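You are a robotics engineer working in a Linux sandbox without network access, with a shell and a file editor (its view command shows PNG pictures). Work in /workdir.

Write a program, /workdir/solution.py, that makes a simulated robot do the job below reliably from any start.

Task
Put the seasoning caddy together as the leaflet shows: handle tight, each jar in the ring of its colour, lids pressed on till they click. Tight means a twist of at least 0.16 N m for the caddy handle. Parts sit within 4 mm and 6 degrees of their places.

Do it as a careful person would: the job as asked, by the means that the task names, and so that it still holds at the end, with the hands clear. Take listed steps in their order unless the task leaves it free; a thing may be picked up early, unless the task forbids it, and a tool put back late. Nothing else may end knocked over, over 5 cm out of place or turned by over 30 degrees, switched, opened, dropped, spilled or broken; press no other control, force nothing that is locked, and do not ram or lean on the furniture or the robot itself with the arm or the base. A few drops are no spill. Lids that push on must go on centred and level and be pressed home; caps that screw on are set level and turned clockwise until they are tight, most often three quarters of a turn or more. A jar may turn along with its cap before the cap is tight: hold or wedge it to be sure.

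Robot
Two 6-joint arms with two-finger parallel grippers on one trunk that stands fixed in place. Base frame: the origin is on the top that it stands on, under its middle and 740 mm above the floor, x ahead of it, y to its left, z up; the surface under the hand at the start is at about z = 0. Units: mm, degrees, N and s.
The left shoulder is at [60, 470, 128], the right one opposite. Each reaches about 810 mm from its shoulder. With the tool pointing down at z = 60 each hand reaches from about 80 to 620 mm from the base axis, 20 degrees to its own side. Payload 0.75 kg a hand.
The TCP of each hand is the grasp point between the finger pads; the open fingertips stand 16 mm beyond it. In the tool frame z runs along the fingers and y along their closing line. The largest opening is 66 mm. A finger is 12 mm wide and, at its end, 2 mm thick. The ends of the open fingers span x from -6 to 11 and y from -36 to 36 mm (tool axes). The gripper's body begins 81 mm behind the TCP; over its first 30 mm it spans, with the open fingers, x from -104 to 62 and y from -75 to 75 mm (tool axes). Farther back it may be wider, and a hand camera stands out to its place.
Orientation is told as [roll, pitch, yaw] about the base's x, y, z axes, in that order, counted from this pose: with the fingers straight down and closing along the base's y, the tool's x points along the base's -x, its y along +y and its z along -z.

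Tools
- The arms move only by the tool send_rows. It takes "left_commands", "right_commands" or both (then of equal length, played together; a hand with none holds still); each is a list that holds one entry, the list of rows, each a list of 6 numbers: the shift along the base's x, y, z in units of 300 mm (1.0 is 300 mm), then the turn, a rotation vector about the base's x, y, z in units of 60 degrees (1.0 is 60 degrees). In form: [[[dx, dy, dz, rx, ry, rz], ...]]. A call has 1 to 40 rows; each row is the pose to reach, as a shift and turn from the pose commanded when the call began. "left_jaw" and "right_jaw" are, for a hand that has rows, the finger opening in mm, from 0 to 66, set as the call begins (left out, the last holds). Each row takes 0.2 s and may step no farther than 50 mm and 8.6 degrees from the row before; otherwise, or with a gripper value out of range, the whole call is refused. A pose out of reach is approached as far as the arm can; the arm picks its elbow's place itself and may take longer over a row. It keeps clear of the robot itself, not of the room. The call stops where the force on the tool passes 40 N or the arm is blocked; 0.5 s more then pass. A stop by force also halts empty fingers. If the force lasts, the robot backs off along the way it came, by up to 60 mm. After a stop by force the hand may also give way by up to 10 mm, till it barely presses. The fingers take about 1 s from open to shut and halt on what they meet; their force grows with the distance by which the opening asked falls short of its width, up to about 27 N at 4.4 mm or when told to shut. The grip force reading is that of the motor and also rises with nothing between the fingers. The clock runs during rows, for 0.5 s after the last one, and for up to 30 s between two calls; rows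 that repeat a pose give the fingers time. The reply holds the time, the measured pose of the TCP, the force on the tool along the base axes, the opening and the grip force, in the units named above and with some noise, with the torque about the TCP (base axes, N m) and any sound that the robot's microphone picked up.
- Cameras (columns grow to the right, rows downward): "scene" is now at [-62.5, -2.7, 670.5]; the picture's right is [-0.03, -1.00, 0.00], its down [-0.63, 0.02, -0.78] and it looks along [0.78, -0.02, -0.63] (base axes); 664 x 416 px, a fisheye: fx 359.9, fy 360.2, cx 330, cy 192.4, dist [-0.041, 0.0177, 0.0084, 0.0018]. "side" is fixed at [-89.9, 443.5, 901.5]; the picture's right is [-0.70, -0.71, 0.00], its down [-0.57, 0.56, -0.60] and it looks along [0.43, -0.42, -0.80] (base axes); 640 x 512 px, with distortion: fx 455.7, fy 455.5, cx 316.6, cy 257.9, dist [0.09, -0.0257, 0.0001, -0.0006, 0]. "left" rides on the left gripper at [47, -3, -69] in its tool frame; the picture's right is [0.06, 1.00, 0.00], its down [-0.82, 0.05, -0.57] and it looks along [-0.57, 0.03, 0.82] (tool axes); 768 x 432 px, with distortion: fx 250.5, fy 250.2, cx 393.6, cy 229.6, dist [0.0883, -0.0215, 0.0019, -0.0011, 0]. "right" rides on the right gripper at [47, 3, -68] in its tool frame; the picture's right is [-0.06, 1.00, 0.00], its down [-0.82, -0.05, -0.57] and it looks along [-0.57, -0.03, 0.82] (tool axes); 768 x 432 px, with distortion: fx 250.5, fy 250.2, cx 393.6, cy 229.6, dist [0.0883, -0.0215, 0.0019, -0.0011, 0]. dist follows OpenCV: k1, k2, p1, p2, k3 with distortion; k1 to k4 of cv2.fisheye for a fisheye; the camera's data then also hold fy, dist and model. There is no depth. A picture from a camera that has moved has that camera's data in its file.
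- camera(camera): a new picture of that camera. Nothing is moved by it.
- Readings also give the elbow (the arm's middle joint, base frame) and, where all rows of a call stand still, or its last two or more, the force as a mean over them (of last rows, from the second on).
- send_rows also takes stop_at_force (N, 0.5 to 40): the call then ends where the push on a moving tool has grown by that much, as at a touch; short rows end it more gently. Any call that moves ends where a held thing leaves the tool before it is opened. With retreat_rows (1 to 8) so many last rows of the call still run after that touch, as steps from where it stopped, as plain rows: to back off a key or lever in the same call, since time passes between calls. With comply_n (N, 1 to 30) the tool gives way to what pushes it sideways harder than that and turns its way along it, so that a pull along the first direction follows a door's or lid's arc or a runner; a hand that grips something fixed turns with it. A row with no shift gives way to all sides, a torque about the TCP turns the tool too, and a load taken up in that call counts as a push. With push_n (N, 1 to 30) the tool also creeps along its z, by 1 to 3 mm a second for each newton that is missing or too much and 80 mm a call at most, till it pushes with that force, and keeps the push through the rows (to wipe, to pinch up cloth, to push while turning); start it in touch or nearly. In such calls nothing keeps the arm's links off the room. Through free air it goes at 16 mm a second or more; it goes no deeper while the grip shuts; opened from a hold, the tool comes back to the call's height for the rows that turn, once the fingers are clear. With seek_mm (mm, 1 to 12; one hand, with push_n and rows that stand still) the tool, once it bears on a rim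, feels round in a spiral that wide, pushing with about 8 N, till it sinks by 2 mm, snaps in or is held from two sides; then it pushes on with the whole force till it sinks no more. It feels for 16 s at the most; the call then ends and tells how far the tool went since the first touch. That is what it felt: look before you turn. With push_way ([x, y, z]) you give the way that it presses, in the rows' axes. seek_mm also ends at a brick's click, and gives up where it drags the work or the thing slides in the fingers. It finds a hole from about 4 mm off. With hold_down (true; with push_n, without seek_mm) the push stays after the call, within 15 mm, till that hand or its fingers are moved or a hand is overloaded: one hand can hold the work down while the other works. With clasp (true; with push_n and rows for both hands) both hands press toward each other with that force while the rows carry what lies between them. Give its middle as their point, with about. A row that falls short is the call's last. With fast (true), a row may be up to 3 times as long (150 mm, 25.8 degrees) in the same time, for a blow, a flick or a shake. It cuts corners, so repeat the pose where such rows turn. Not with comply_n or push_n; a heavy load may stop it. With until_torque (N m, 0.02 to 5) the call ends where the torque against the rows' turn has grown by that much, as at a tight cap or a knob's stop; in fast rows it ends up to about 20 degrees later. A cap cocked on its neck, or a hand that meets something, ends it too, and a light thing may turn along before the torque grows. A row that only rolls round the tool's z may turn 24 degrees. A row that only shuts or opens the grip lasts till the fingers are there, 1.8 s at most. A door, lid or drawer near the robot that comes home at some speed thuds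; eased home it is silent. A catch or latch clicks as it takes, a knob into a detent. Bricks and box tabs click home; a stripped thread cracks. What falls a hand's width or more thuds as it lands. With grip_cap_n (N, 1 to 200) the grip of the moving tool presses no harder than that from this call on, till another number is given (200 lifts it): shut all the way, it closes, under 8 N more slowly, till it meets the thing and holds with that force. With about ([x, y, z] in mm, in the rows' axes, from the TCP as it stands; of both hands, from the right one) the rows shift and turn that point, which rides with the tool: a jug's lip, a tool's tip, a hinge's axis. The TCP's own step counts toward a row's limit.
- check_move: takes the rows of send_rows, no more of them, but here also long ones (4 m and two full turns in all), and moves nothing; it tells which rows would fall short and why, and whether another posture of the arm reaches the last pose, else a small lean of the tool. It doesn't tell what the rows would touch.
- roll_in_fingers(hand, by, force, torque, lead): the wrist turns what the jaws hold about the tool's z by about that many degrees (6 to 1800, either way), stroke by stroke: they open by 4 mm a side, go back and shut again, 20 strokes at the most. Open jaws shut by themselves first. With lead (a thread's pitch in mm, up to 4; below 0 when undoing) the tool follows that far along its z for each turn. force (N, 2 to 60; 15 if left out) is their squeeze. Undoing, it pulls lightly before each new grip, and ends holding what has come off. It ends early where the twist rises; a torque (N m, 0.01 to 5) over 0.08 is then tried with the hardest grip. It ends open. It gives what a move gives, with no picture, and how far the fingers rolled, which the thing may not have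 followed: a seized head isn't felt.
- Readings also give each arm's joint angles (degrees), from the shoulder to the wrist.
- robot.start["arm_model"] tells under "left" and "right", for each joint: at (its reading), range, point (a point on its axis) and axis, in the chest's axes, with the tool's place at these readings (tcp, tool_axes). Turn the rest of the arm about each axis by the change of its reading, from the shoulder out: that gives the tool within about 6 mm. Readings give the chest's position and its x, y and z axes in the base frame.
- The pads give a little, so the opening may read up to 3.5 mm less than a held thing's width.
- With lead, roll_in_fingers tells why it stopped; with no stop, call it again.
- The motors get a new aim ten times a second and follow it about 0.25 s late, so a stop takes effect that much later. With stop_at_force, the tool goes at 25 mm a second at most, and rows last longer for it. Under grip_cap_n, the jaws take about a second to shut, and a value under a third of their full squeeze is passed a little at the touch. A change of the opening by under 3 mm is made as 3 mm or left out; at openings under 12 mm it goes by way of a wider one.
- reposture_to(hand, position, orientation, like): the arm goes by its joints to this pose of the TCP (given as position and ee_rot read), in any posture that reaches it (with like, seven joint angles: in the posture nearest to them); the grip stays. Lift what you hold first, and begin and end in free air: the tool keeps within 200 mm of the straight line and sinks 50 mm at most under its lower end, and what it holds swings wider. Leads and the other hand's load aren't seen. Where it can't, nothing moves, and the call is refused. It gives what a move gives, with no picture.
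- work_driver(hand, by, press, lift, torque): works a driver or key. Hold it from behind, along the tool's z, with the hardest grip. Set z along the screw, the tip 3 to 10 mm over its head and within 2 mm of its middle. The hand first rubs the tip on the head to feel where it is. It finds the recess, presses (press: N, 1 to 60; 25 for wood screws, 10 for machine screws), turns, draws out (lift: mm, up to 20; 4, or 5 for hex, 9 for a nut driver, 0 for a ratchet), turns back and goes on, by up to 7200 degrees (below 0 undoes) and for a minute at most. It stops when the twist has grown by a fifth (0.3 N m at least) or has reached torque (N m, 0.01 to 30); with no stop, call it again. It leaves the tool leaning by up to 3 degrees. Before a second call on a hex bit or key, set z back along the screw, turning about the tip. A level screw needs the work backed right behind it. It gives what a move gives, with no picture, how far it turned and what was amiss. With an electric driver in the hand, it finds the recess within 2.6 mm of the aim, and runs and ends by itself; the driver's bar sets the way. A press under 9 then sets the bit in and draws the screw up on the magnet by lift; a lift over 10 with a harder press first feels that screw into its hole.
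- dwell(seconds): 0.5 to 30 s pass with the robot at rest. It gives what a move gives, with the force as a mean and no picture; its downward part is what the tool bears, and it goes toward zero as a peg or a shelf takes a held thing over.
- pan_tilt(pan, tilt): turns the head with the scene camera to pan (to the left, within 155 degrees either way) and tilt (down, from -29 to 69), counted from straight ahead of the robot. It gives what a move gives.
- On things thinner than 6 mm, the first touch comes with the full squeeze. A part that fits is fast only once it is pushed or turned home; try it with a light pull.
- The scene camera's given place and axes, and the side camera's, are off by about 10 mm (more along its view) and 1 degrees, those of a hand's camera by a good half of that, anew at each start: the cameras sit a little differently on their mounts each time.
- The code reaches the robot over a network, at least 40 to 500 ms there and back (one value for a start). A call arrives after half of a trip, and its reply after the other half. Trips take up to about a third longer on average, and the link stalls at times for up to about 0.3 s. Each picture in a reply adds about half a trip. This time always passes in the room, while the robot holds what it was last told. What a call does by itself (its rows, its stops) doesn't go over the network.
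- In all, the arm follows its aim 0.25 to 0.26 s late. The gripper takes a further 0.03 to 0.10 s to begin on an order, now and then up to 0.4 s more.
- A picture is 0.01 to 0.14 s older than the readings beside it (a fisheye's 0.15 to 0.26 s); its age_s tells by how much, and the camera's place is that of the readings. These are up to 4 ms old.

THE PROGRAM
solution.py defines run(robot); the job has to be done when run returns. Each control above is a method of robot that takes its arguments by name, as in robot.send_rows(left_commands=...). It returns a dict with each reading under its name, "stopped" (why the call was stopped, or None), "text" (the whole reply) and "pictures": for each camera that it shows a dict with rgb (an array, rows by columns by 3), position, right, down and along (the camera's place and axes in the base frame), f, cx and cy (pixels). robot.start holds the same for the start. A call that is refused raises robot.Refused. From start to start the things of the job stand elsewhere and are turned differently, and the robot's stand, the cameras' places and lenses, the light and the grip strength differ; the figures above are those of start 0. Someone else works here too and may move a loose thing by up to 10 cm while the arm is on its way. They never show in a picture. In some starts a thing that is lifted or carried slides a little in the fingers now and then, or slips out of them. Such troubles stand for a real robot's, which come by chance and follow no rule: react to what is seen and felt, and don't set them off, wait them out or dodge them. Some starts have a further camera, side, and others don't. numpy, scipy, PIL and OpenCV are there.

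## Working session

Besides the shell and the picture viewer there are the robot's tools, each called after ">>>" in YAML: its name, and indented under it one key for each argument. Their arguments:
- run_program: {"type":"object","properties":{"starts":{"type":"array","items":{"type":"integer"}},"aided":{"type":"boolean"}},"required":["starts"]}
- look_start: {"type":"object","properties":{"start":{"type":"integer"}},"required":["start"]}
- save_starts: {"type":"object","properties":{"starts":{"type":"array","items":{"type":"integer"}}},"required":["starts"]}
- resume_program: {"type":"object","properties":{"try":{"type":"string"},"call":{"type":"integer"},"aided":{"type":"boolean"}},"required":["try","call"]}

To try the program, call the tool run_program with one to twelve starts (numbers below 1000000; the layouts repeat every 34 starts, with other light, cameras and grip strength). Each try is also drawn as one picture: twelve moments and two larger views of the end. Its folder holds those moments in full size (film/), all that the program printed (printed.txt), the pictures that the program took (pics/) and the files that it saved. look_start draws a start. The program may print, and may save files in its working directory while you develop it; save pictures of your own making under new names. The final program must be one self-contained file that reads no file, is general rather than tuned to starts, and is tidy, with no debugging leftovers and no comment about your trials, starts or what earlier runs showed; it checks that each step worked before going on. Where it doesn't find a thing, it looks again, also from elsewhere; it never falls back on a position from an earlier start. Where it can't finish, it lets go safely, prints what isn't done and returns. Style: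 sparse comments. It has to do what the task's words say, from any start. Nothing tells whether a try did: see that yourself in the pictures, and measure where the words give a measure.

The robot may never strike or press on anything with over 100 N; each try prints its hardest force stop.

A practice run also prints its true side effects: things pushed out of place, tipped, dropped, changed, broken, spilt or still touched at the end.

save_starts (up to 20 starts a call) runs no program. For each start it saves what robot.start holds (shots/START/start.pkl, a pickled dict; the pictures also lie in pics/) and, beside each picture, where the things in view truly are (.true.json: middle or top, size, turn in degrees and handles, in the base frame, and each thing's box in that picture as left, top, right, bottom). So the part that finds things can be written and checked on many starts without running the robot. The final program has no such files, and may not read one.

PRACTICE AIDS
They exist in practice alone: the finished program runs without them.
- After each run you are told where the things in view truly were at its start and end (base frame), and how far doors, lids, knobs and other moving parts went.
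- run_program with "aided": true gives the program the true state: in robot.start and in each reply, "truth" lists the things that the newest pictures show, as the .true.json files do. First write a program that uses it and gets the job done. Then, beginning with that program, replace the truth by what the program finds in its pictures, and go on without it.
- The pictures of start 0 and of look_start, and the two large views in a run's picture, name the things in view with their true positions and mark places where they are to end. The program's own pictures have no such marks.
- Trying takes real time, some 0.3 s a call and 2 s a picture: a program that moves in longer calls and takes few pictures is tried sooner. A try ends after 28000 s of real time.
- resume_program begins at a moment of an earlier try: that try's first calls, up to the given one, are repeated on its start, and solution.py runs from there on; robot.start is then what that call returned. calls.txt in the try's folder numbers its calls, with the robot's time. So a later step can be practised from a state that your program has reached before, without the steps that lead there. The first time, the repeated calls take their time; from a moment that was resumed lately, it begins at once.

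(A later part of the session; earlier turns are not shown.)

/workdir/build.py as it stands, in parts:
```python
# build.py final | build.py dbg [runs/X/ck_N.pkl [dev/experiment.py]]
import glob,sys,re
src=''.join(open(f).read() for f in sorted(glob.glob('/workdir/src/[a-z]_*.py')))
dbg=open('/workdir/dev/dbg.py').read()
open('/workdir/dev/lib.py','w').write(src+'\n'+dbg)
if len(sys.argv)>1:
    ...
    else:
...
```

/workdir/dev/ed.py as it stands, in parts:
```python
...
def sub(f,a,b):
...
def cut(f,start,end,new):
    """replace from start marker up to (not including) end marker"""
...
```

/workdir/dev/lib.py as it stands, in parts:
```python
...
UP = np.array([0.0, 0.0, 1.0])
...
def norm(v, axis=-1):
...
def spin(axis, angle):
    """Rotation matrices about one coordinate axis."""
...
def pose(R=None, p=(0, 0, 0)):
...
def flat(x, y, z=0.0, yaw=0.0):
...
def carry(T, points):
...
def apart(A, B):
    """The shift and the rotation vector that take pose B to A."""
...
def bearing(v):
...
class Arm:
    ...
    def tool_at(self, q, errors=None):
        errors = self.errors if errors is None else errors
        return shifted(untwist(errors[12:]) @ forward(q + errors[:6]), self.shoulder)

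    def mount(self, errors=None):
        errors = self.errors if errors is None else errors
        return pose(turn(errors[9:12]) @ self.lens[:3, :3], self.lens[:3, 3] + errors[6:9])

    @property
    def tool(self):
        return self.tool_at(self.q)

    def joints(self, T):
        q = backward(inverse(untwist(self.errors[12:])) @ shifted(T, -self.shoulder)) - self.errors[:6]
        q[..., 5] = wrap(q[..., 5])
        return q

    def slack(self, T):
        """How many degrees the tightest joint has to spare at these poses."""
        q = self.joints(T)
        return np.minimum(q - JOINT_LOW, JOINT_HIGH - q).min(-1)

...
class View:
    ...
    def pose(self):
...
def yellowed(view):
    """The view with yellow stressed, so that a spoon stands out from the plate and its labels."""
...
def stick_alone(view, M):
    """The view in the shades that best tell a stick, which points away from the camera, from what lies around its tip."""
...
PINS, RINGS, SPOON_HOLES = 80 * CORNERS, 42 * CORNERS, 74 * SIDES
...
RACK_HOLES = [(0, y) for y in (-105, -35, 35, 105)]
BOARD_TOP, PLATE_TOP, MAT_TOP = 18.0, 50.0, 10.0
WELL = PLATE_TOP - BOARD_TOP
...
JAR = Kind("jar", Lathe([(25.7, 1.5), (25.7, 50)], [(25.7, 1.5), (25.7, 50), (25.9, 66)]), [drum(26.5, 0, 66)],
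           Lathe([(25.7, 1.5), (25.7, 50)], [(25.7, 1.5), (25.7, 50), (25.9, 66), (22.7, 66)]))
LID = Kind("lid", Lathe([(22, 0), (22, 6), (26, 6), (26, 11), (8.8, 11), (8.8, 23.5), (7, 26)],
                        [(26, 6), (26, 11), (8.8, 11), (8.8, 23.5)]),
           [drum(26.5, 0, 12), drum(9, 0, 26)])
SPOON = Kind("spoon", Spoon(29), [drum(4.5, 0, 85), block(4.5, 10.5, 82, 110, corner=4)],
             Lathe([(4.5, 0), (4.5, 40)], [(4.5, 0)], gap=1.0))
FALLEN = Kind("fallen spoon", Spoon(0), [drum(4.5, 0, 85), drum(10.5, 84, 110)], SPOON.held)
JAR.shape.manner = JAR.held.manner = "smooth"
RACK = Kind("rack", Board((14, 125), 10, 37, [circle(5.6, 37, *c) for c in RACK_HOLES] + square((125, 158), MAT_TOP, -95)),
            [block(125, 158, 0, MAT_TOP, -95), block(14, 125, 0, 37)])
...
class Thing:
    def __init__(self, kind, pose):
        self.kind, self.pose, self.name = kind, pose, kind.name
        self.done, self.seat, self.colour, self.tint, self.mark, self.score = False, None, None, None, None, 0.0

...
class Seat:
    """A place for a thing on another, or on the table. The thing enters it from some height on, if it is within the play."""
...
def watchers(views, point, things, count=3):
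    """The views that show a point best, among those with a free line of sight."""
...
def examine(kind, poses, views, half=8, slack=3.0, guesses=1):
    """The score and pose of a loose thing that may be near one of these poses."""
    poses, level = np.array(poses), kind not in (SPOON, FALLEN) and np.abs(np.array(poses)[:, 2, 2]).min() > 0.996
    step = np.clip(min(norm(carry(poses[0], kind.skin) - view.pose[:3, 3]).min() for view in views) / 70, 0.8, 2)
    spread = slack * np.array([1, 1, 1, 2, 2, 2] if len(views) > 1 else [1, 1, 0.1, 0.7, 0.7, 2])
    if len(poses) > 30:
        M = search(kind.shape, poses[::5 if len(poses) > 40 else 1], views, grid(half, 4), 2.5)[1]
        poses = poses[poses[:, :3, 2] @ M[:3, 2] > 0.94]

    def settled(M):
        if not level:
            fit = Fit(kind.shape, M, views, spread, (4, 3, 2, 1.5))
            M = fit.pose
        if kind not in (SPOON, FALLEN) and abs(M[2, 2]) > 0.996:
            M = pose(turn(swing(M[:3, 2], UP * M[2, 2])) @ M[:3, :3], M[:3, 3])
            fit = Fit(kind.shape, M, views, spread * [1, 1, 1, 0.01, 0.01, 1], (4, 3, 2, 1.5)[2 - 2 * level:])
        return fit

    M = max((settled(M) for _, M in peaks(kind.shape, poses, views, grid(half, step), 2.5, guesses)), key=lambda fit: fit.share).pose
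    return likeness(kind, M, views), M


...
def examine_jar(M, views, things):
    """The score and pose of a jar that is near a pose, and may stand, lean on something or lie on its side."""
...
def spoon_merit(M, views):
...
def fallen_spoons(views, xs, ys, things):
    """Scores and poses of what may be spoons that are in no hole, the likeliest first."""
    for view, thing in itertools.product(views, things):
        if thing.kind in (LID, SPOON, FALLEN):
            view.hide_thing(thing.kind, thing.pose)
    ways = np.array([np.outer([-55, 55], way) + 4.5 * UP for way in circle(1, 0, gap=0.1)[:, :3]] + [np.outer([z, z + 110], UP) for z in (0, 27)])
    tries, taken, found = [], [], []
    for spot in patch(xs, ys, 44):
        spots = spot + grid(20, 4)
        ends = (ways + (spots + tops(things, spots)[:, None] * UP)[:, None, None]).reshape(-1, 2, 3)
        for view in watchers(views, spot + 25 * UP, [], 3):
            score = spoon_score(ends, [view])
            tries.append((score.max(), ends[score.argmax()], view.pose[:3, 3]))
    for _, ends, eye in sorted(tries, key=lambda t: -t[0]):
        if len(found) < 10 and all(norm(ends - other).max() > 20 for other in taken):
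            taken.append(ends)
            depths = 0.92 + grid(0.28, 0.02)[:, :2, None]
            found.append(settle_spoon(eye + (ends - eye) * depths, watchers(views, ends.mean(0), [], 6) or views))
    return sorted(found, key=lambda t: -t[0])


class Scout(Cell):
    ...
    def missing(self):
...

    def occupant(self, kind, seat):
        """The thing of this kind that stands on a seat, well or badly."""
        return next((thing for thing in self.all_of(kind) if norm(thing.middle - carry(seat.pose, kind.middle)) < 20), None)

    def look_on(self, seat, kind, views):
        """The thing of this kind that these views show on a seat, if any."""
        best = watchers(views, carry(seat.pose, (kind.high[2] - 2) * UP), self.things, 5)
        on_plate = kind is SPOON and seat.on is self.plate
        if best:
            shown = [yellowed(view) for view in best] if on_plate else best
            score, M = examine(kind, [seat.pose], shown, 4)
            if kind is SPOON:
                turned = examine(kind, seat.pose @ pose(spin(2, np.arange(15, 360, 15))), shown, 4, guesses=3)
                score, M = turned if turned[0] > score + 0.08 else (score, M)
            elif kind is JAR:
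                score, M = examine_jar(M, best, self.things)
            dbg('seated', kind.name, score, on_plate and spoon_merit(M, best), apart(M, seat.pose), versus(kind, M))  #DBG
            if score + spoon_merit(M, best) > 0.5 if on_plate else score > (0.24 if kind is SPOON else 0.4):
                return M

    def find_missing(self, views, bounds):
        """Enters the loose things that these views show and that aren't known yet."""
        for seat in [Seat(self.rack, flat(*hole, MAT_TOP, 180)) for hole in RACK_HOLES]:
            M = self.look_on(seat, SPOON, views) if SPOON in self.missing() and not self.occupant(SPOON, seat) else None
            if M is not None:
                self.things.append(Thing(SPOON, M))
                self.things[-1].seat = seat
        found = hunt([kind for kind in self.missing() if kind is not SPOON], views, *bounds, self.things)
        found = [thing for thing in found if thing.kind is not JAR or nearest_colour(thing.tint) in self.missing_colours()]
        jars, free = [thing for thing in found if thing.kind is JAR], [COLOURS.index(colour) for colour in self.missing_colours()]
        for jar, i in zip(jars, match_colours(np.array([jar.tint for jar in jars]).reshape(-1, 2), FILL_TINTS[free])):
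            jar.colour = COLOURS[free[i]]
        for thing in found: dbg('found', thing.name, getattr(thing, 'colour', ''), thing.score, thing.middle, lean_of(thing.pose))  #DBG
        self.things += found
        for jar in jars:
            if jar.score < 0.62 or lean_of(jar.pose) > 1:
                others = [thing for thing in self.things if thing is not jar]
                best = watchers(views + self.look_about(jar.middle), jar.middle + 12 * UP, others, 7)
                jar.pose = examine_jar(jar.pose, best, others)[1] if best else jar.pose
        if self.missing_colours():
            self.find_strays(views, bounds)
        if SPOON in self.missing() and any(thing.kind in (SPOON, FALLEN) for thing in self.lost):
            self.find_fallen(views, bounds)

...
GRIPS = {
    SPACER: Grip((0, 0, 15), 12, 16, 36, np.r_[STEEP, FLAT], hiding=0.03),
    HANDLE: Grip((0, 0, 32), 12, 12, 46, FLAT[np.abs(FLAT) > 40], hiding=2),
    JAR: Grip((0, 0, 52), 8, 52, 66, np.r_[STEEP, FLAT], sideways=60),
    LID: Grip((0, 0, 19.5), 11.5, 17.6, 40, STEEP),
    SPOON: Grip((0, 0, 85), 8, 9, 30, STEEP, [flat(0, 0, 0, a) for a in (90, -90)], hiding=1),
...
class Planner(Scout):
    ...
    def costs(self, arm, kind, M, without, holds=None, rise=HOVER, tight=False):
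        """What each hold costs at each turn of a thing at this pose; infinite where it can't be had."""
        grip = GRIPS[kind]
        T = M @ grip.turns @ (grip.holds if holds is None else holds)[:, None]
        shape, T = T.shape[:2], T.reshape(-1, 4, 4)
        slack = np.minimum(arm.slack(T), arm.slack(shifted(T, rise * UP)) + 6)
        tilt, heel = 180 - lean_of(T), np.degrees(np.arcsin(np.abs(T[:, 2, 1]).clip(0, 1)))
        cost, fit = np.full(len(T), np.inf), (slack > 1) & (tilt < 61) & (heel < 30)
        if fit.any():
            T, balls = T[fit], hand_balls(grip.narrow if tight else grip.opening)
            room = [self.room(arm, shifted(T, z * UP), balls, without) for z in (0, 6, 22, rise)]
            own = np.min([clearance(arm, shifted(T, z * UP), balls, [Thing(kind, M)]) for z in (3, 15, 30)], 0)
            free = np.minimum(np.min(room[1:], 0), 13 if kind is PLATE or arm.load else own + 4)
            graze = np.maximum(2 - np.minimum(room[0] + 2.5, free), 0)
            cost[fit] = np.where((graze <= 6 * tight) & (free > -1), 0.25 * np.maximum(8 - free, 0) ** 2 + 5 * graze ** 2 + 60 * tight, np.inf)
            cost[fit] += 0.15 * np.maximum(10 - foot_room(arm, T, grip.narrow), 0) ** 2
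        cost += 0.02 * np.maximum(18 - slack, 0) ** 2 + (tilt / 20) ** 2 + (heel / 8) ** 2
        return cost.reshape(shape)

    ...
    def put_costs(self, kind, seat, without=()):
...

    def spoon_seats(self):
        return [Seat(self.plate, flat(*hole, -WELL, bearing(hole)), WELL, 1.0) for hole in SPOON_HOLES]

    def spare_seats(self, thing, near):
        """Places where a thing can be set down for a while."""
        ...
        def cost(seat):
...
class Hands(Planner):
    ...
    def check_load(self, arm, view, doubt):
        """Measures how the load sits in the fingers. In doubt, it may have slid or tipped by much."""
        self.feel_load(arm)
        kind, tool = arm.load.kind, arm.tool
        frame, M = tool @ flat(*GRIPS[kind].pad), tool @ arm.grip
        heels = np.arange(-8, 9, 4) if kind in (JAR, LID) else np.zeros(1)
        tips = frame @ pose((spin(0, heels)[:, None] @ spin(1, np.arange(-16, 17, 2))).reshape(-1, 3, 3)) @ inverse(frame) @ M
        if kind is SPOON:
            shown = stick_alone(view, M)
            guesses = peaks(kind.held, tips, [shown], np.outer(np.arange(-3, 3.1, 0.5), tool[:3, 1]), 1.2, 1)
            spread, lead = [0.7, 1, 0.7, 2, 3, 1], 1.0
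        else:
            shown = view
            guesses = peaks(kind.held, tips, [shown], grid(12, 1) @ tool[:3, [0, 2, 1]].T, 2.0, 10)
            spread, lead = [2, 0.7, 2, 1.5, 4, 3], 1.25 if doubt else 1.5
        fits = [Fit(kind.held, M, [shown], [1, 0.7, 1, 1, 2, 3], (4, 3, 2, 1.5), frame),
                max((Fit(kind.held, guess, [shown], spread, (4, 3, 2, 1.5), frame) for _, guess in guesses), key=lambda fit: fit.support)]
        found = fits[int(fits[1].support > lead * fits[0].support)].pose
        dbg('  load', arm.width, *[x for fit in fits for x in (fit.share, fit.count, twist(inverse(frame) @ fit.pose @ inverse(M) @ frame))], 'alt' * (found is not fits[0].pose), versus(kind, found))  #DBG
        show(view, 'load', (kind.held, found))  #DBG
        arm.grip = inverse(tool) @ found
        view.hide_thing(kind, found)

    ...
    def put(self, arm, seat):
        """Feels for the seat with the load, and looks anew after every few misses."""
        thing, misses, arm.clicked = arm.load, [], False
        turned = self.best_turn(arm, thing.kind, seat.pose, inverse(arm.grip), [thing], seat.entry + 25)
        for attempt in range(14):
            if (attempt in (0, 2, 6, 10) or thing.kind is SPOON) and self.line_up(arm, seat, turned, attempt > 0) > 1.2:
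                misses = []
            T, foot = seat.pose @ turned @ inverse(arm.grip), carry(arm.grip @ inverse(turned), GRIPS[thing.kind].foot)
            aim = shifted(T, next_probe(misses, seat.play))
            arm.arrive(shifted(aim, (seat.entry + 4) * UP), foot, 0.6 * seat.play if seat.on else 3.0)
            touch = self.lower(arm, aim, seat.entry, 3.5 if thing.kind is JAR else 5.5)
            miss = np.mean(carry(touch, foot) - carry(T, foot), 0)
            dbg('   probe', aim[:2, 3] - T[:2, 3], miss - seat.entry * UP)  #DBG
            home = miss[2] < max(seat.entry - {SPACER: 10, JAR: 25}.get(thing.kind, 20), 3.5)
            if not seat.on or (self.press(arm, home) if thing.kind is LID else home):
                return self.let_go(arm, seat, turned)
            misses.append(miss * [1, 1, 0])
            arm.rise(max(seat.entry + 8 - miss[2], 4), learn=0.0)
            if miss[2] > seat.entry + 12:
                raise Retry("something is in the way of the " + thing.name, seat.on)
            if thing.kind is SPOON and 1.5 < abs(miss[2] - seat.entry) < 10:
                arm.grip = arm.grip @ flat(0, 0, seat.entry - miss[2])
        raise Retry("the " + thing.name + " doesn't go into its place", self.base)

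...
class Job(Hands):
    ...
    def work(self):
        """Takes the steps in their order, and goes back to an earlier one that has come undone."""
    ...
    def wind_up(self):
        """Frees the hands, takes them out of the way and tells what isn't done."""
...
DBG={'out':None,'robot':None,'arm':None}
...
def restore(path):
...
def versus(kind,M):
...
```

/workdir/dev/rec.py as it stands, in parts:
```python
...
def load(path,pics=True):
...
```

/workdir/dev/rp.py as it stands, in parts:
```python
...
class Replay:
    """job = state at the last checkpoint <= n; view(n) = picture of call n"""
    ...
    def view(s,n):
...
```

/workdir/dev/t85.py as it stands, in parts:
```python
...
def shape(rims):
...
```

```bash
cd /workdir && cp final_043.py solution.py && cat dev/x3.py dev/dbg.py dev/ed.py dev/b.sh; ls runs | tail -30; for s in 243 240 241; do grep -E "DROP|LOOKED" runs/045_start$s/out.txt | cut -c1-250; done
```

```text
_run=run
def run(robot):
    import traceback
    robot=Rec(robot); DBG.update(out=open('out.txt','w'),arm=open('arm.txt','w'),robot=robot)
    try:
        if RESUME:
            robot.n=int(RESUME.split('_')[-1][:-4]); job=restore(RESUME)
            if 'experiment' in globals(): experiment(job,robot)
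            else:
                try: job.work()
                except (GiveUp,Retry) as why: print('Stop:',why); dbg('STOP',why)
                finally: job.wind_up()
        else: _run(robot)
    except Exception:
        dbg(traceback.format_exc()); print(traceback.format_exc()[-300:])
    import resource; dbg('mem',resource.getrusage(0).ru_maxrss//1024,'cpu',resource.getrusage(0).ru_utime)
import pickle
DBG={'out':None,'robot':None,'arm':None}
def _fmt(x):
    if isinstance(x,(np.ndarray,)): return '['+' '.join(f'{v:.1f}'.rstrip('0').rstrip('.').replace('-0','0') if abs(v)<.05 else (f'{v:.1f}' if abs(v)<100 else f'{v:.0f}') for v in x.ravel().astype(float))+']'
    if isinstance(x,(float,np.floating)): return f'{x:.2f}'
    return str(x)
def dbg(*a,to='out'):
    if DBG.get(to): print(getattr(DBG['robot'],'n',''),*map(_fmt,a),file=DBG[to],flush=True)
def overlay(view,items,size=None,zoom=2,gamma=.8):
    im=(255*(view.picture['rgb'][...,::-1]/255.)**gamma).astype(np.uint8); U=[]
    for shape,M in items:
        T=inverse(view.pose)@M; P,_=shape.edges(inverse(T)[:3,3]); U.append(view.pixels(carry(T,P)))
    if size=='auto':
        u=np.clip(U[0],0,im.shape[1::-1]) if len(U[0]) else np.array([[384,216.]]); size=max(np.ptp(u,axis=0).max()*1.3,160); zoom=420/size; o=(u.min(0)+u.max(0))/2-size/2
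    elif size: o=(U[0].min(0)+U[0].max(0))/2-size/2
    else: o=np.zeros(2)
    W=(int(size*zoom+.5),)*2 if size else (int(im.shape[1]*zoom),int(im.shape[0]*zoom))
    im=cv2.warpAffine(im,np.array([[zoom,0,-o[0]*zoom],[0,zoom,-o[1]*zoom]]),W,flags=cv2.INTER_CUBIC)
    for u in U:
        for p,s in zip(u,view.sees(u)): cv2.circle(im,tuple(((p-o)*zoom*16).astype(int).tolist()),14,(255,255,0) if s else (0,0,255),-1,cv2.LINE_AA,4)
    return im
def show(view,tag,*items):
    if DBG['out'] and DBG['robot']:
        im=overlay(view,items,'auto'); s=f"{DBG['robot'].n} {tag}"
        cv2.putText(im,s,(3,14),0,.5,(0,0,0),3); cv2.putText(im,s,(3,14),0,.5,(0,255,255),1)
        cv2.imwrite(f"ov_{DBG['robot'].n:04d}_{tag}.jpg",im)
class _P(pickle.Pickler):
    def persistent_id(s,o):
        if o is DBG['robot']: return 'robot'
        if isinstance(o,Kind): return 'K'+[k for k,v in globals().items() if v is o][0]
        if isinstance(o,type) and globals().get(o.__name__) is o: return 'K'+o.__name__
class _U(pickle.Unpickler):
    def persistent_load(s,i): return DBG['robot'] if i=='robot' else globals()[i[1:]]
def checkpoint(job):
    if DBG['out'] and hasattr(DBG['robot'],'f'):
        with open(f"ck_{DBG['robot'].n}.pkl",'wb') as f: _P(f).dump(job)
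def restore(path):
    return _U(open(path,'rb')).load()
TNAME={'base':'caddy base','plate':'holder plate','spacer':'spacer','handle':'handle','jar':' jar','lid':'lid','spoon':'spoon','fallen spoon':'spoon'}
def versus(kind,M):
    t=DBG.get('truth')
    if not t: return ''
    t=t['things'] if isinstance(t,dict) else t
    c=carry(M,[0,0,(kind.low[2]+kind.high[2])/2]); t=[x for x in t if x['name'].endswith(TNAME[kind.name])]
    if not t: return 'T?'
    x=min(t,key=lambda x:norm(c-x['centre']))
    return 'T'+_fmt(c-x['centre'])+f" tilt {lean_of(M):.0f}/{x['tilt']}"+(f" yaw {wrap(yaw_of(M)-x['yaw'],90):.1f}" if kind.name in('base','plate','spoon') else '')
import glob
def path(f): return glob.glob(f'/workdir/src/{f}_*.py')[0]
def sub(f,a,b):
    s=open(path(f)).read(); assert s.count(a)==1,(f,s.count(a),a); open(path(f),'w').write(s.replace(a,b))
def cut(f,start,end,new):
    """replace from start marker up to (not including) end marker"""
    s=open(path(f)).read(); assert s.count(start)==1,(f,s.count(start),start); i=s.index(start); j=s.index(end,i+1) if end else len(s)
    open(path(f),'w').write(s[:i]+new+s[j:])
#!/bin/bash
# b.sh run [from [to]]: brief log: plans, retries, number of probes
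awk -v a=${2:-0} -v b=${3:-99999} '($1+0>=a && $1+0<=b) || $1 !~ /^[0-9]/' runs/$1/out.txt | sed 's/\.0\b//g; s/  */ /g' | awk '
/ plan /{ if(l) print l, "probes", p; l=$0; gsub(/ hold| cost|plan /,"",l); p=0; next}
/ probe /{p++; next}
/RETRY|STOP|Error|find_large| twist /{ if(l) print l, "probes", p; l=""; p=0; print "   " $0}
END{ if(l) print l, "probes", p}' | cut -c1-${W:-130}
041_start148
041_start156
041_start167
042_start148
043_start208
043_start210
043_start211
043_start213
043_start214
043_start217
043_start219
043_start220
043_start221
043_start225
043_start229
043_start234
044_start220
044_start254
045_start240
045_start241
045_start243
045_start245
045_start246
045_start247
045_start249
045_start250
045_start252
045_start256
045_start258
045_start261
589 DROP 0.17 [388 -471 85.0]
595 LOOKED [([420.0, -310.0, 65.0], 0, -90.0), ([420.0, -380.0, 65.0], 0, -90.0), ([420.0, -450.0, 65.0], 0, -90.0), ([334.0, -467.0, 15.0], 90, -79.0)]
605 DROP -0.07 [426 -450 85.2]
611 LOOKED [([420.0, -310.0, 65.0], 0, -90.0), ([419.0, -380.0, 65.0], 0, -90.0), ([367.0, -492.0, 15.0], 90, -37.0), ([332.0, -466.0, 15.0], 90, -77.0)]
621 DROP 0.16 [405 -330 84.4]
627 LOOKED [([419.0, -310.0, 65.0], 0, -90.0), ([338.0, -344.0, 15.0], 90, -64.0), ([367.0, -492.0, 15.0], 90, -37.0), ([332.0, -466.0, 15.0], 90, -77.0)]
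638 DROP 0.65 [290 -198 126]
644 LOOKED [([327.0, -240.0, 5.0], 90, -88.0), ([337.0, -344.0, 15.0], 90, -64.0), ([366.0, -492.0, 15.0], 90, -36.0), ([331.0, -467.0, 15.0], 90, -77.0)]
621 DROP 0.22 [374 -454 85.2]
627 LOOKED [([420.0, -310.0, 65.0], 0, -90.0), ([420.0, -380.0, 65.0], 0, -90.0), ([420.0, -450.0, 65.0], 0, -90.0), ([375.0, -449.0, 65.0], 1, -90.0)]
638 DROP 0.28 [395 -366 85.4]
644 LOOKED [([423.0, -309.0, 65.0], 4, -88.0), ([420.0, -380.0, 65.0], 0, -90.0), ([339.0, -244.0, 12.0], 98, 123.0), ([375.0, -449.0, 65.0], 0, -90.0)]
655 DROP -0.12 [411 -372 85.3]
661 LOOKED [([423.0, -309.0, 65.0], 4, -88.0), ([412.0, -370.0, 93.0], 0, -87.0), ([339.0, -244.0, 12.0], 98, 123.0), ([375.0, -449.0, 65.0], 0, -90.0)]
671 DROP 0.55 [293 -225 126]
677 LOOKED [([261.0, -266.0, 19.0], 96, -24.0), ([412.0, -370.0, 93.0], 0, -87.0), ([339.0, -244.0, 12.0], 98, 122.0), ([375.0, -449.0, 65.0], 0, -90.0)]
572 DROP 0.69 [338 -157 83.1]
578 LOOKED [([420.0, -160.0, 65.0], 0, -90.0), ([420.0, -230.0, 65.0], 0, -90.0), ([420.0, -300.0, 65.0], 0, -90.0), ([338.0, -154.0, 65.0], 0, -92.0)]
588 DROP 0.82 [420 -307 59.1]
594 LOOKED [([420.0, -160.0, 65.0], 0, -90.0), ([420.0, -230.0, 65.0], 0, -90.0), ([421.0, -300.0, 65.0], 1, -87.0), ([338.0, -154.0, 65.0], 0, -92.0)]
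```

```bash
cd /workdir/dev && cat > e50.py <<'EOF'
from ed import *
sub('d','JAR.shape.manner = JAR.held.manner = "smooth"\n','SPOONS = (SPOON, FALLEN)\nJAR.shape.manner = JAR.held.manner = "smooth"\n')
sub('e','''        self.kind, self.pose, self.name = kind, pose, kind.name
''','''        self.kind, self.pose = kind, pose
''')
sub('e','''    @property
    def middle(self):''','''    @property
    def name(self):
        return self.kind.name

    @property
    def middle(self):''')
sub('h','poses, level = np.array(poses), kind not in (SPOON, FALLEN) and','poses, level = np.array(poses), kind not in SPOONS and')
sub('h','if kind not in (SPOON, FALLEN) and abs(M[2, 2]) > 0.996:','if kind not in SPOONS and abs(M[2, 2]) > 0.996:')
sub('h','if thing.kind in (LID, SPOON, FALLEN):','if thing.kind in (LID, *SPOONS):')
sub('i','''            if score + spoon_merit(M, best) > 0.5 if on_plate else score > (0.24 if kind is SPOON else 0.4):
                return M
''','''            if on_plate:
                score += spoon_merit(M, best) - 0.26
            if score > (0.24 if kind is SPOON else 0.4):
                return M
''')
sub('i','''        for seat in [Seat(self.rack, flat(*hole, MAT_TOP, 180)) for hole in RACK_HOLES]:
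''','''        astray = any(thing.kind in SPOONS for thing in self.lost)
        for seat in [Seat(self.rack, flat(*hole, MAT_TOP, 180)) for hole in RACK_HOLES] + self.spoon_seats() * astray:
''')
sub('i','''if SPOON in self.missing() and any(thing.kind in (SPOON, FALLEN) for thing in self.lost):''','''if astray and SPOON in self.missing():''')
sub('j','''    def spoon_seats(self):
        return [Seat(self.plate, flat(*hole, -WELL, bearing(hole)), WELL, 1.0) for hole in SPOON_HOLES]

''','')
sub('i','''    def occupant(self, kind, seat):''','''    def spoon_seats(self):
        return [Seat(self.plate, flat(*hole, -WELL, bearing(hole)), WELL, 1.0) for hole in SPOON_HOLES]

    def occupant(self, kind, seat):''')
sub('j','''        if kind is SPOON:
            shown = stick_alone(view, M)
            guesses''','''        shown = stick_alone(view, M) if kind in SPOONS else view
        if kind is SPOON:
            guesses''')
sub('j','''            shown = view
            guesses''','''            guesses''')
sub('j','(attempt in (0, 2, 6, 10) or thing.kind is SPOON)','(attempt in (0, 2, 6, 10) or thing.kind in SPOONS)')
sub('j','if thing.kind is SPOON and 1.5 < abs','if thing.kind in SPOONS and 1.5 < abs')
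EOF
python3 e50.py && cd .. && python3 build.py && cat dev/t128.py | head -50; cat dev/rp.py
```

```text
from rp import *
import pickle,time
D=pickle.load(open('/tmp/drops.pkl','rb')); last=None; out=[]
for i,(run,a,b,ns,p,T) in enumerate(D):
    if i%2!=int(sys.argv[1]) : continue
    r=Replay(run); j=r.job
    views=[r.view(n) for n in ns]
    # offset of my frame to the truth
    t=r.log[ns[0]][2]['truth']; t=t['things'] if isinstance(t,dict) else t
    off=[carry(j.plate.pose,[0,0,0])[:2]-x['centre'][:2] for n in r.shots(a-60) for x in (lambda t:t['things'] if isinstance(t,dict) else t)(r.log[n][2]['truth']) if x['name'].endswith('holder plate')][-1]
    things=[t for t in j.things if t.kind is not SPOON]
    for x in T:
        if x['tilt']<6 and abs(x['centre'][2]-65)<1 and gaps([j.rack],np.array([np.r_[x['centre'][:2]+off,30]]))[0]<0: things.append(Thing(SPOON,flat(*x['centre'][:2]+off,10,180)))
    t0=time.time(); F=fallen_spoons(views,*j.around(p),things)
    C=np.array([np.r_[off,0]+x['centre'] for x in T]); s=''
    done=[]
    for sc,M,s0 in F[:4]:
        c=carry(M,[0,0,55]); V=watchers(views,c,things,4)
        if len(V)<2 or any(norm(c-x)<20 for x in done): continue
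        done.append(c)
        for VV in (V,[yellowed(v) for v in V])[:2]:
            e,N=examine_spoon(M,VV) if VV is V else examine(FALLEN,[N],VV,1)
            d=norm(C-carry(N,[0,0,55])); k=d.argmin()
            if VV is V: s+=f" | {sc:.2f} n{len(V)}"
            s+=f" e{e:.2f} r{spoon_score(carry(N,[0*UP,110*UP])[None],V)[0]:.2f}"+(f"[{k}:{d[k]:.0f} {lean_of(N):.0f}/{T[k]['tilt']}]" if d[k]<25 else '')
    want=[k for k,x in enumerate(T) if np.abs(C[k,:2]-p[:2]).max()<150 and not any(norm(t.middle-C[k])<5 for t in things)]
    want=' '.join(f"{k}x{len(watchers(views,C[k],[],3))}" for k in want)
    print(run[-3:],a,f'{time.time()-t0:.0f}s','<'+want+'>',s,flush=True)
pickle.dump(out,open(f'/tmp/F{sys.argv[1]}.pkl','wb'))
import sys,glob; sys.path.insert(0,'/workdir/dev')
from lib import *
import lib
from rec import load
class _R: pass
class Replay:
    """job = state at the last checkpoint <= n; view(n) = picture of call n"""
    def __init__(s,run,n=10**9):
        s.run=run if '/' in run else 'runs/'+run; DBG['robot']=_R()
        s.log={m:(name,k,r) for m,name,k,r in load(s.run,False)}
        s.at(n)
    def at(s,n):
        c=max(m for m in (int(f.split('_')[-1][:-4]) for f in glob.glob(s.run+'/ck_*.pkl')) if m<=n)
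        s.job=restore(f'{s.run}/ck_{c}.pkl'); return s.job
    def view(s,n):
        name,k,r=s.log[n]; side=k['camera']; p=dict(r['pictures'][side]); p['rgb']=cv2.imdecode(p['jpg'],1)[...,::-1].copy()
        if side not in('left','right'): return View(p)
        arm=s.job.arms[side=='right']; m=max(m for m in s.log if m<n and side+'_width' in s.log[m][2]); arm.note(s.log[m][2]); DBG['truth']=r.get('truth')
        return View(p,arm)
    def shots(s,a=0,b=10**9): return [n for n,(name,k,r) in s.log.items() if name=='camera' and a<=n<=b]
def sheet(ims,cols=3,S=420):
    ims=[cv2.resize(i,(S,S*i.shape[0]//i.shape[1]),interpolation=cv2.INTER_AREA) for i in ims]
    while len(ims)%cols: ims.append(0*ims[0])
    cv2.imwrite('/workdir/view/a.png',np.vstack([np.hstack(ims[i:i+cols]) for i in range(0,len(ims),cols)]))
```

```bash
cd /workdir && cat > dev/t131.py <<'EOF'
from rp import *
for s in (240,241,243,245,246,247,249,252,256,258,261):
    f=sorted(glob.glob(f'runs/045_start{s}/ck_*.pkl'),key=lambda f:int(f.split('_')[-1][:-4]))[-1]
    DBG['robot']=type('R',(),{})(); j=restore(f)
    out=[]
    for seat in j.spoon_seats():
        c=j.put_costs(FALLEN,seat); d=j.put_costs(SPOON,seat)
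        out.append(f"{seat.pose[0,3]:.0f},{seat.pose[1,3]:.0f}: F {c[0].min():.0f}/{c[1].min():.0f} S {d.min():.0f}")
    print(s,f[-10:],' | '.join(out))
EOF
python3 dev/t131.py
```

```text
240 ck_677.pkl 256,-209: F inf/5 S 0 | 333,-138: F inf/6 S 0 | 261,-61: F 5/12 S 0 | 185,-132: F inf/5 S 0
241 ck_620.pkl 308,-53: F inf/5 S 0 | 376,27: F 11/inf S 0 | 297,95: F 5/inf S 0 | 229,16: F 6/6 S 0
243 ck_644.pkl 297,-207: F inf/5 S 0 | 373,-135: F inf/5 S 0 | 301,-59: F 5/10 S 0 | 225,-131: F 9/5 S 0
245 ck_625.pkl 300,-53: F inf/5 S 0 | 373,23: F 11/inf S 0 | 297,95: F 5/inf S 0 | 225,20: F 6/7 S 0
246 ck_673.pkl 283,2: F inf/5 S 0 | 362,71: F 10/inf S 0 | 294,150: F 5/inf S 0 | 214,82: F 5/11 S 0
247 ck_665.pkl 311,-111: F inf/5 S 0 | 387,-39: F inf/11 S 0 | 315,37: F 5/inf S 0 | 239,-35: F 5/5 S 0
249 ck_669.pkl 269,-112: F inf/5 S 0 | 343,-37: F inf/10 S 0 | 268,36: F 5/inf S 0 | 195,-38: F inf/6 S 0
252 ck_742.pkl 292,-106: F inf/5 S 0 | 367,-33: F inf/10 S 0 | 295,42: F 5/inf S 0 | 219,-30: F 8/5 S 0
256 ck_625.pkl 298,-104: F inf/5 S 0 | 373,-31: F inf/10 S 0 | 300,44: F 5/inf S 0 | 225,-29: F 5/5 S 0
258 ck_672.pkl 294,-102: F inf/5 S 0 | 364,-24: F inf/13 S 0 | 285,45: F 5/inf S 0 | 216,-33: F 9/6 S 0
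261 ck_637.pkl 263,-77: F inf/5 S 0 | 332,2: F 13/10 S 0 | 254,71: F 5/inf S 0 | 185,-7: F inf/11 S 0
```

```bash
cd /workdir && cat > dev/x26.py <<'EOF'

def experiment(job,robot):
    job.grudges.setdefault(FALLEN,np.zeros((2,len(GRIPS[FALLEN].holds))))
    try: job.work()
    except (GiveUp,Retry) as why: print('Stop:',why); dbg('STOP',why)
    finally: job.wind_up()
EOF
python3 build.py dbg runs/045_start243/ck_644.pkl dev/x26.py
```

```text
(no output)
```

>>> resume_program:
  try: "045_start243"
  call: 644
  aided: true

```text
start 243: the program ran to its end; ended at 1135 s after 86 calls; force stops 0; side effects: none; picture: runs/046_start243/film.png
truly, at the start (base frame, mm): caddy base middle [300.0, -130.0, 31.0], turned -90.0 degrees; brass spacer middle [167.0, 232.0, 13.0], turned -54.0 degrees; brass spacer middle [440.0, 229.0, 23.0], turned -114.0 degrees; brass spacer middle [515.0, 274.0, 13.0], turned -156.0 degrees; brass spacer middle [331.0, 305.0, 13.0], turned 80.0 degrees; jar holder plate middle [325.0, 110.0, 23.0], turned -90.0 degrees; chilli flake jar middle [446.0, -231.0, 38.0], turned -152.0 degrees; seasoning spoon middle [420.0, -310.0, 65.0], turned -90.0 degrees; sugar jar middle [288.0, -382.0, 43.0], turned 77.0 degrees; seasoning spoon middle [420.0, -380.0, 65.0], turned -90.0 degrees; peanut jar middle [340.0, -456.0, 43.0], turned -90.0 degrees; seasoning spoon middle [420.0, -450.0, 65.0], turned -90.0 degrees; green chilli jar middle [268.0, -603.0, 33.0], turned 141.0 degrees; seasoning spoon middle [420.0, -520.0, 65.0], turned -90.0 degrees; caddy handle middle [492.0, 149.0, 12.0], turned 141.0 degrees; jar lid middle [251.0, -463.0, 23.0], turned 5.0 degrees
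truly, at the end (base frame, mm): caddy base middle [299.0, -130.0, 31.0], turned -91.0 degrees; brass spacer middle [378.0, -211.0, 31.0], turned -145.0 degrees; brass spacer middle [221.0, -49.0, 31.0], turned -160.0 degrees; brass spacer middle [380.0, -51.0, 31.0], turned 172.0 degrees; brass spacer middle [217.0, -208.0, 31.0], turned -73.0 degrees; jar holder plate middle [298.0, -129.0, 37.0], turned -91.0 degrees; chilli flake jar middle [255.0, -87.0, 51.0], turned -151.0 degrees; seasoning spoon middle [327.0, -240.0, 5.0], turned -88.0 degrees; sugar jar middle [256.0, -170.0, 51.0], turned 76.0 degrees; seasoning spoon middle [338.0, -344.0, 15.0], turned -64.0 degrees; peanut jar middle [340.0, -87.0, 51.0], turned 90.0 degrees; seasoning spoon middle [366.0, -492.0, 15.0], turned -36.0 degrees; green chilli jar middle [338.0, -172.0, 51.0], turned -130.0 degrees; seasoning spoon middle [331.0, -467.0, 15.0], turned -77.0 degrees; caddy handle middle [299.0, -130.0, 97.0], turned 112.0 degrees; jar lid middle [340.0, -87.0, 91.0], turned 31.0 degrees
Stop: there is no room to set down the fallen spoon
The right hand: there is no room to set down the fallen spoon
Not done: 4 x spoon
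```

```bash
cd /workdir && cut -c1-220 runs/046_start243/out.txt; ls runs/046_start243 | head -40
```

```text
652 fill in 33 [170 -138 30.0] 1
654 fill in 20 [170 -108 30.0] 1
656 fill in 8 [164 -60.5 30.0] 1
658 fill in 6 [170 -48.5 30.0] 1
658 seated spoon 0.06 False [-1.7 0.6 -1.1 -1.2 -1.0 1.6] T[77.9 -40.6 48.9] tilt 2/90 yaw -25.0
658 seated spoon 0.09 False [9.2 1.8 -1.1 -0.9 -4.0 -0.7] T[86.7 30.4 48.8] tilt 4/90 yaw -27.3
658 seated spoon 0.06 -0.12 [-0.3 -1.2 0.7 -1.2 -0.1 1.3] T[-30.5 32.9 68.4] tilt 1/90 yaw -2.2
658 seated spoon 0.00 0.00 [-2.1 1.6 2.6 0.1 -2.2 -1.2] T[41.5 107 70.3] tilt 2/90 yaw -4.6
658 seated spoon 0.17 -0.17 [1.1 -0.5 -2.4 0.3 -2.0 1.8] T[-27.2 180 65.3] tilt 2/90 yaw -1.6
658 seated spoon 0.00 -0.17 [-1.8 3.6 -0.6 2.0 -1.2 -2.8] T[-105 110 67.1] tilt 2/90 yaw -6.3
664 fallen? 0.88 [335 -349 13.7] | 1.64 [335 -349 14.6] T[-2.2 -5.4 -0.4] tilt 90/90
672 fill in 37 [416 -233 30.0] 1
674 fill in 30 [412 -224 30.0] 1
676 fill in 6 [265 -420 30.0] 1
676 seated spoon 0.07 False [-1.4 0 -0.4 -3.0 -0.4 -2.0] T[48.4 -31.4 49.6] tilt 3/90 yaw 33.4
676 seated spoon 0.10 False [-2.2 0.6 -0.8 -1.1 1.3 -1.2] T[49.9 37.3 49.1] tilt 2/90 yaw 34.2
676 seated spoon 0.10 False [5.0 -7.2 -1.0 -2.0 -0.4 -6.2] T[85.3 -47.6 48.9] tilt 2/90 yaw -32.8
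676 seated spoon 0.22 False [-2.2 0.6 -0.1 -0.4 -2.3 -61.0] T[77.5 29.7 49.9] tilt 2/90 yaw 2.4
676 seated spoon 0.10 -0.11 [-1.5 -0.8 1.0 -0.2 0.4 0.9] T[-31.3 32.4 68.7] tilt 0/90 yaw -2.6
682 fallen? 0.87 [325 -472 13.8] | 1.58 [328 -472 14.1] T[-3.5 -4.5 -0.9] tilt 90/90 | 1.57 [362 -498 13.5] T[-4.3 -6.5 -1.5] tilt 91/90
690 fill in 36 [430 -312 30.0] 1
692 fill in 22 [542 -481 30.0] 1
694 fill in 7 [440 -294 30.0] 1
694 seated spoon 0.12 False [-1.5 0.3 -1.0 -1.2 0.7 1.2] T[49.2 -32.8 49.0] tilt 1/90 yaw 36.6
694 seated spoon 0.16 False [-0.7 0.4 -2.2 -0.9 -2.1 9.8] T[48.0 36.8 47.7] tilt 2/90 yaw -44.8
694 seated spoon 0.24 False [-0.4 2.9 -1.0 2.8 -2.5 -5.4] T[77.6 -42.0 48.9] tilt 4/90 yaw -32.0
694 seated spoon 0.26 False [7.9 -1.4 0 1.7 -1.0 -80.8] T[87.6 25.7 50.0] tilt 2/90 yaw -17.4
694 plan fallen spoon [335 -349 14.6] 90.04 right hold 2 cost 28.04 1.63 5.06 to [180 -135 4.5] 90.00 False
696   spot fallen spoon 0.54 [0 0.2 0 -1.2 2.9 0.1] T[-2.0 -5.2 2.7] tilt 87/90
698     arrive [-0.3 0.1 -0.4] 0.35
700   closed 7.80 [1.8 0.9 1.6 -0.2 0.4 -0.1]
701 RETRY no free hold on the fallen spoon
703 RETRY there is no room to set down the fallen spoon
705 RETRY there is no room to set down the fallen spoon
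707 RETRY there is no room to set down the fallen spoon
709 RETRY there is no room to set down the fallen spoon
711 RETRY there is no room to set down the fallen spoon
713 RETRY there is no room to set down the fallen spoon
715 RETRY there is no room to set down the fallen spoon
715 STOP there is no room to set down the fallen spoon
730 mem 216 cpu 23.84
arm.txt
calls.txt
ck_644.pkl
film
film.png
log.pkl
out.txt
ov_0696_spot.jpg
pics
printed.txt
solution.py
```

```bash
cd /workdir && cat > dev/t132.py <<'EOF'
from rp import *
import pickle
D=pickle.load(open('/tmp/drops.pkl','rb'))
for i,(run,a,b,ns,p,T) in enumerate(D):
    if i%2!=int(sys.argv[1]) : continue
    r=Replay(run); j=r.job
    views=[r.view(n) for n in ns]
    things=[t for t in j.things if t.kind is not SPOON]; s=''
    for hole in RACK_HOLES:
        seat=Seat(j.rack,flat(*hole,MAT_TOP,180)); c=carry(seat.pose,[0,0,55])
        there=any(norm(np.array(x['centre'])-c)<14 and x['tilt']<8 for x in T)
        best=watchers(views,carry(seat.pose,108*UP),things,5)
        if not best: continue
        res=[]
        for shown in (best,[yellowed(v) for v in best]):
            score,M=examine(SPOON,[seat.pose],shown,4)
            turned=examine(SPOON,seat.pose@pose(spin(2,np.arange(15,360,15))),shown,4,guesses=3)
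            score,M=turned if turned[0]>score+.08 else (score,M)
            res+=[score,spoon_merit(M,best)]
        print(int(there),len(best),*[f'{x:.2f}' for x in res],run[-3:],a,flush=True)
EOF
(python3 dev/t132.py 0 > /tmp/a0 & python3 dev/t132.py 1 > /tmp/a1; wait); cat /tmp/a0 /tmp/a1 > /tmp/a; python3 - <<'EOF'
import numpy as np
A=np.loadtxt('/tmp/a')
for t in (0,1):
    B=A[A[:,0]==t]; print(t,len(B))
    for n,v in (('plain',B[:,2]),('merit',B[:,3]),('p+m',B[:,2]+B[:,3]),('y',B[:,4]),('y+m',B[:,4]+B[:,5])):
        print('  ',n,np.percentile(v,[0,2,5,25,50,75,95,98,100]).round(2))
EOF
```

```text
0 41
   plain [-0.01  0.03  0.09  0.13  0.16  0.22  0.29  0.36  0.38]
   merit [-0.2  -0.18 -0.17 -0.13 -0.1  -0.03  0.02  0.03  0.03]
   p+m [-0.11 -0.05 -0.04  0.02  0.08  0.18  0.22  0.25  0.26]
   y [0.   0.02 0.04 0.08 0.14 0.21 0.28 0.31 0.36]
   y+m [-0.1  -0.09 -0.06  0.01  0.06  0.16  0.26  0.31  0.33]
1 43
   plain [0.34 0.36 0.36 0.45 0.51 0.56 0.59 0.61 0.64]
   merit [-0.22 -0.2  -0.18 -0.06 -0.01  0.08  0.17  0.32  0.42]
   p+m [0.23 0.29 0.32 0.43 0.5  0.6  0.68 0.86 0.89]
   y [0.3  0.3  0.34 0.4  0.45 0.5  0.55 0.57 0.58]
   y+m [0.19 0.21 0.24 0.34 0.41 0.56 0.7  0.76 0.85]
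```

```bash
cd /workdir/dev && cat > e51.py <<'EOF'
from ed import *
cut('i','    def look_on(self, seat, kind, views):','    def find_missing(','''    def look_on(self, seat, kind, views):
        """The pose of a thing of this kind that these views show on a seat, if any."""
        best = watchers(views, carry(seat.pose, (kind.high[2] - 2) * UP), self.things, 5)
        if not best:
            return None
        if kind is SPOON:
            return self.spoon_on(seat, best)
        score, M = examine(kind, [seat.pose], best, 4)
        if kind is JAR:
            score, M = examine_jar(M, best, self.things)
        dbg('seated', kind.name, score, apart(M, seat.pose), versus(kind, M))  #DBG
        return M if score > 0.4 else None

    def spoon_on(self, seat, views):
        shown = [yellowed(view) for view in views] if seat.on is self.plate else views
        score, M = examine(SPOON, [seat.pose], shown, 4)
        turned = examine(SPOON, seat.pose @ pose(spin(2, np.arange(15, 360, 15))), shown, 4, guesses=3)
        score, M = turned if turned[0] > score + 0.08 else (score, M)
        dbg('seated spoon', score, seat.on is self.plate and spoon_merit(M, views), apart(M, seat.pose), versus(SPOON, M))  #DBG
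        if seat.on is self.plate:
            return M if score + spoon_merit(M, views) > 0.5 else None
        return M if score > (0.33 if self.spoon_astray() else 0.24) else None

    def spoon_astray(self):
        return any(thing.kind in SPOONS for thing in self.lost)

''')
sub('i','''        astray = any(thing.kind in SPOONS for thing in self.lost)
        for seat in [Seat(self.rack, flat(*hole, MAT_TOP, 180)) for hole in RACK_HOLES] + self.spoon_seats() * astray:
''','''        for seat in [Seat(self.rack, flat(*hole, MAT_TOP, 180)) for hole in RACK_HOLES] + self.spoon_seats() * self.spoon_astray():
''')
sub('i','if astray and SPOON in self.missing():','if self.spoon_astray() and SPOON in self.missing():')
sub('j','''            cost[fit] = np.where((graze <= 6 * tight) & (free > -1), 0.25 * np.maximum(8 - free, 0) ** 2 + 5 * graze ** 2 + 60 * tight, np.inf)
''','''            bearable = (graze <= (6 if tight else 3 if arm.load else 0)) & (free > -1)
            cost[fit] = np.where(bearable, 0.25 * np.maximum(8 - free, 0) ** 2 + 5 * graze ** 2 + 60 * tight, np.inf)
''')
EOF
python3 e51.py && cd .. && python3 build.py dbg runs/045_start243/ck_644.pkl dev/x26.py
```

```text
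(no output)
```

>>> resume_program:
  try: "045_start243"
  call: 644
  aided: true

```text
start 243: the program ran to its end; ended at 2040 s after 603 calls; force stops 0; side effects: none; picture: runs/047_start243/film.png
truly, at the start (base frame, mm): caddy base middle [300.0, -130.0, 31.0], turned -90.0 degrees; brass spacer middle [167.0, 232.0, 13.0], turned -54.0 degrees; brass spacer middle [440.0, 229.0, 23.0], turned -114.0 degrees; brass spacer middle [515.0, 274.0, 13.0], turned -156.0 degrees; brass spacer middle [331.0, 305.0, 13.0], turned 80.0 degrees; jar holder plate middle [325.0, 110.0, 23.0], turned -90.0 degrees; chilli flake jar middle [446.0, -231.0, 38.0], turned -152.0 degrees; seasoning spoon middle [420.0, -310.0, 65.0], turned -90.0 degrees; sugar jar middle [288.0, -382.0, 43.0], turned 77.0 degrees; seasoning spoon middle [420.0, -380.0, 65.0], turned -90.0 degrees; peanut jar middle [340.0, -456.0, 43.0], turned -90.0 degrees; seasoning spoon middle [420.0, -450.0, 65.0], turned -90.0 degrees; green chilli jar middle [268.0, -603.0, 33.0], turned 141.0 degrees; seasoning spoon middle [420.0, -520.0, 65.0], turned -90.0 degrees; caddy handle middle [492.0, 149.0, 12.0], turned 141.0 degrees; jar lid middle [251.0, -463.0, 23.0], turned 5.0 degrees
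truly, at the end (base frame, mm): caddy base middle [299.0, -130.0, 31.0], turned -91.0 degrees; brass spacer middle [378.0, -210.0, 31.0], turned -145.0 degrees; brass spacer middle [221.0, -49.0, 31.0], turned -160.0 degrees; jar holder plate middle [298.0, -129.0, 37.0], turned -91.0 degrees; chilli flake jar middle [255.0, -87.0, 51.0], turned -151.0 degrees; seasoning spoon middle [300.0, -55.0, 73.0], turned -180.0 degrees; sugar jar middle [256.0, -170.0, 51.0], turned 76.0 degrees; seasoning spoon middle [224.0, -128.0, 73.0], turned -90.0 degrees; peanut jar middle [340.0, -86.0, 51.0], turned 90.0 degrees; seasoning spoon middle [297.0, -203.0, 73.0], turned 0.0 degrees; green chilli jar middle [338.0, -172.0, 51.0], turned -130.0 degrees; seasoning spoon middle [372.0, -129.0, 73.0], turned 90.0 degrees; caddy handle middle [299.0, -130.0, 97.0], turned 113.0 degrees; jar lid middle [340.0, -86.0, 91.0], turned 31.0 degrees; jar lid middle [255.0, -87.0, 91.0], turned 43.0 degrees; jar lid middle [256.0, -170.0, 91.0], turned 45.0 degrees
```

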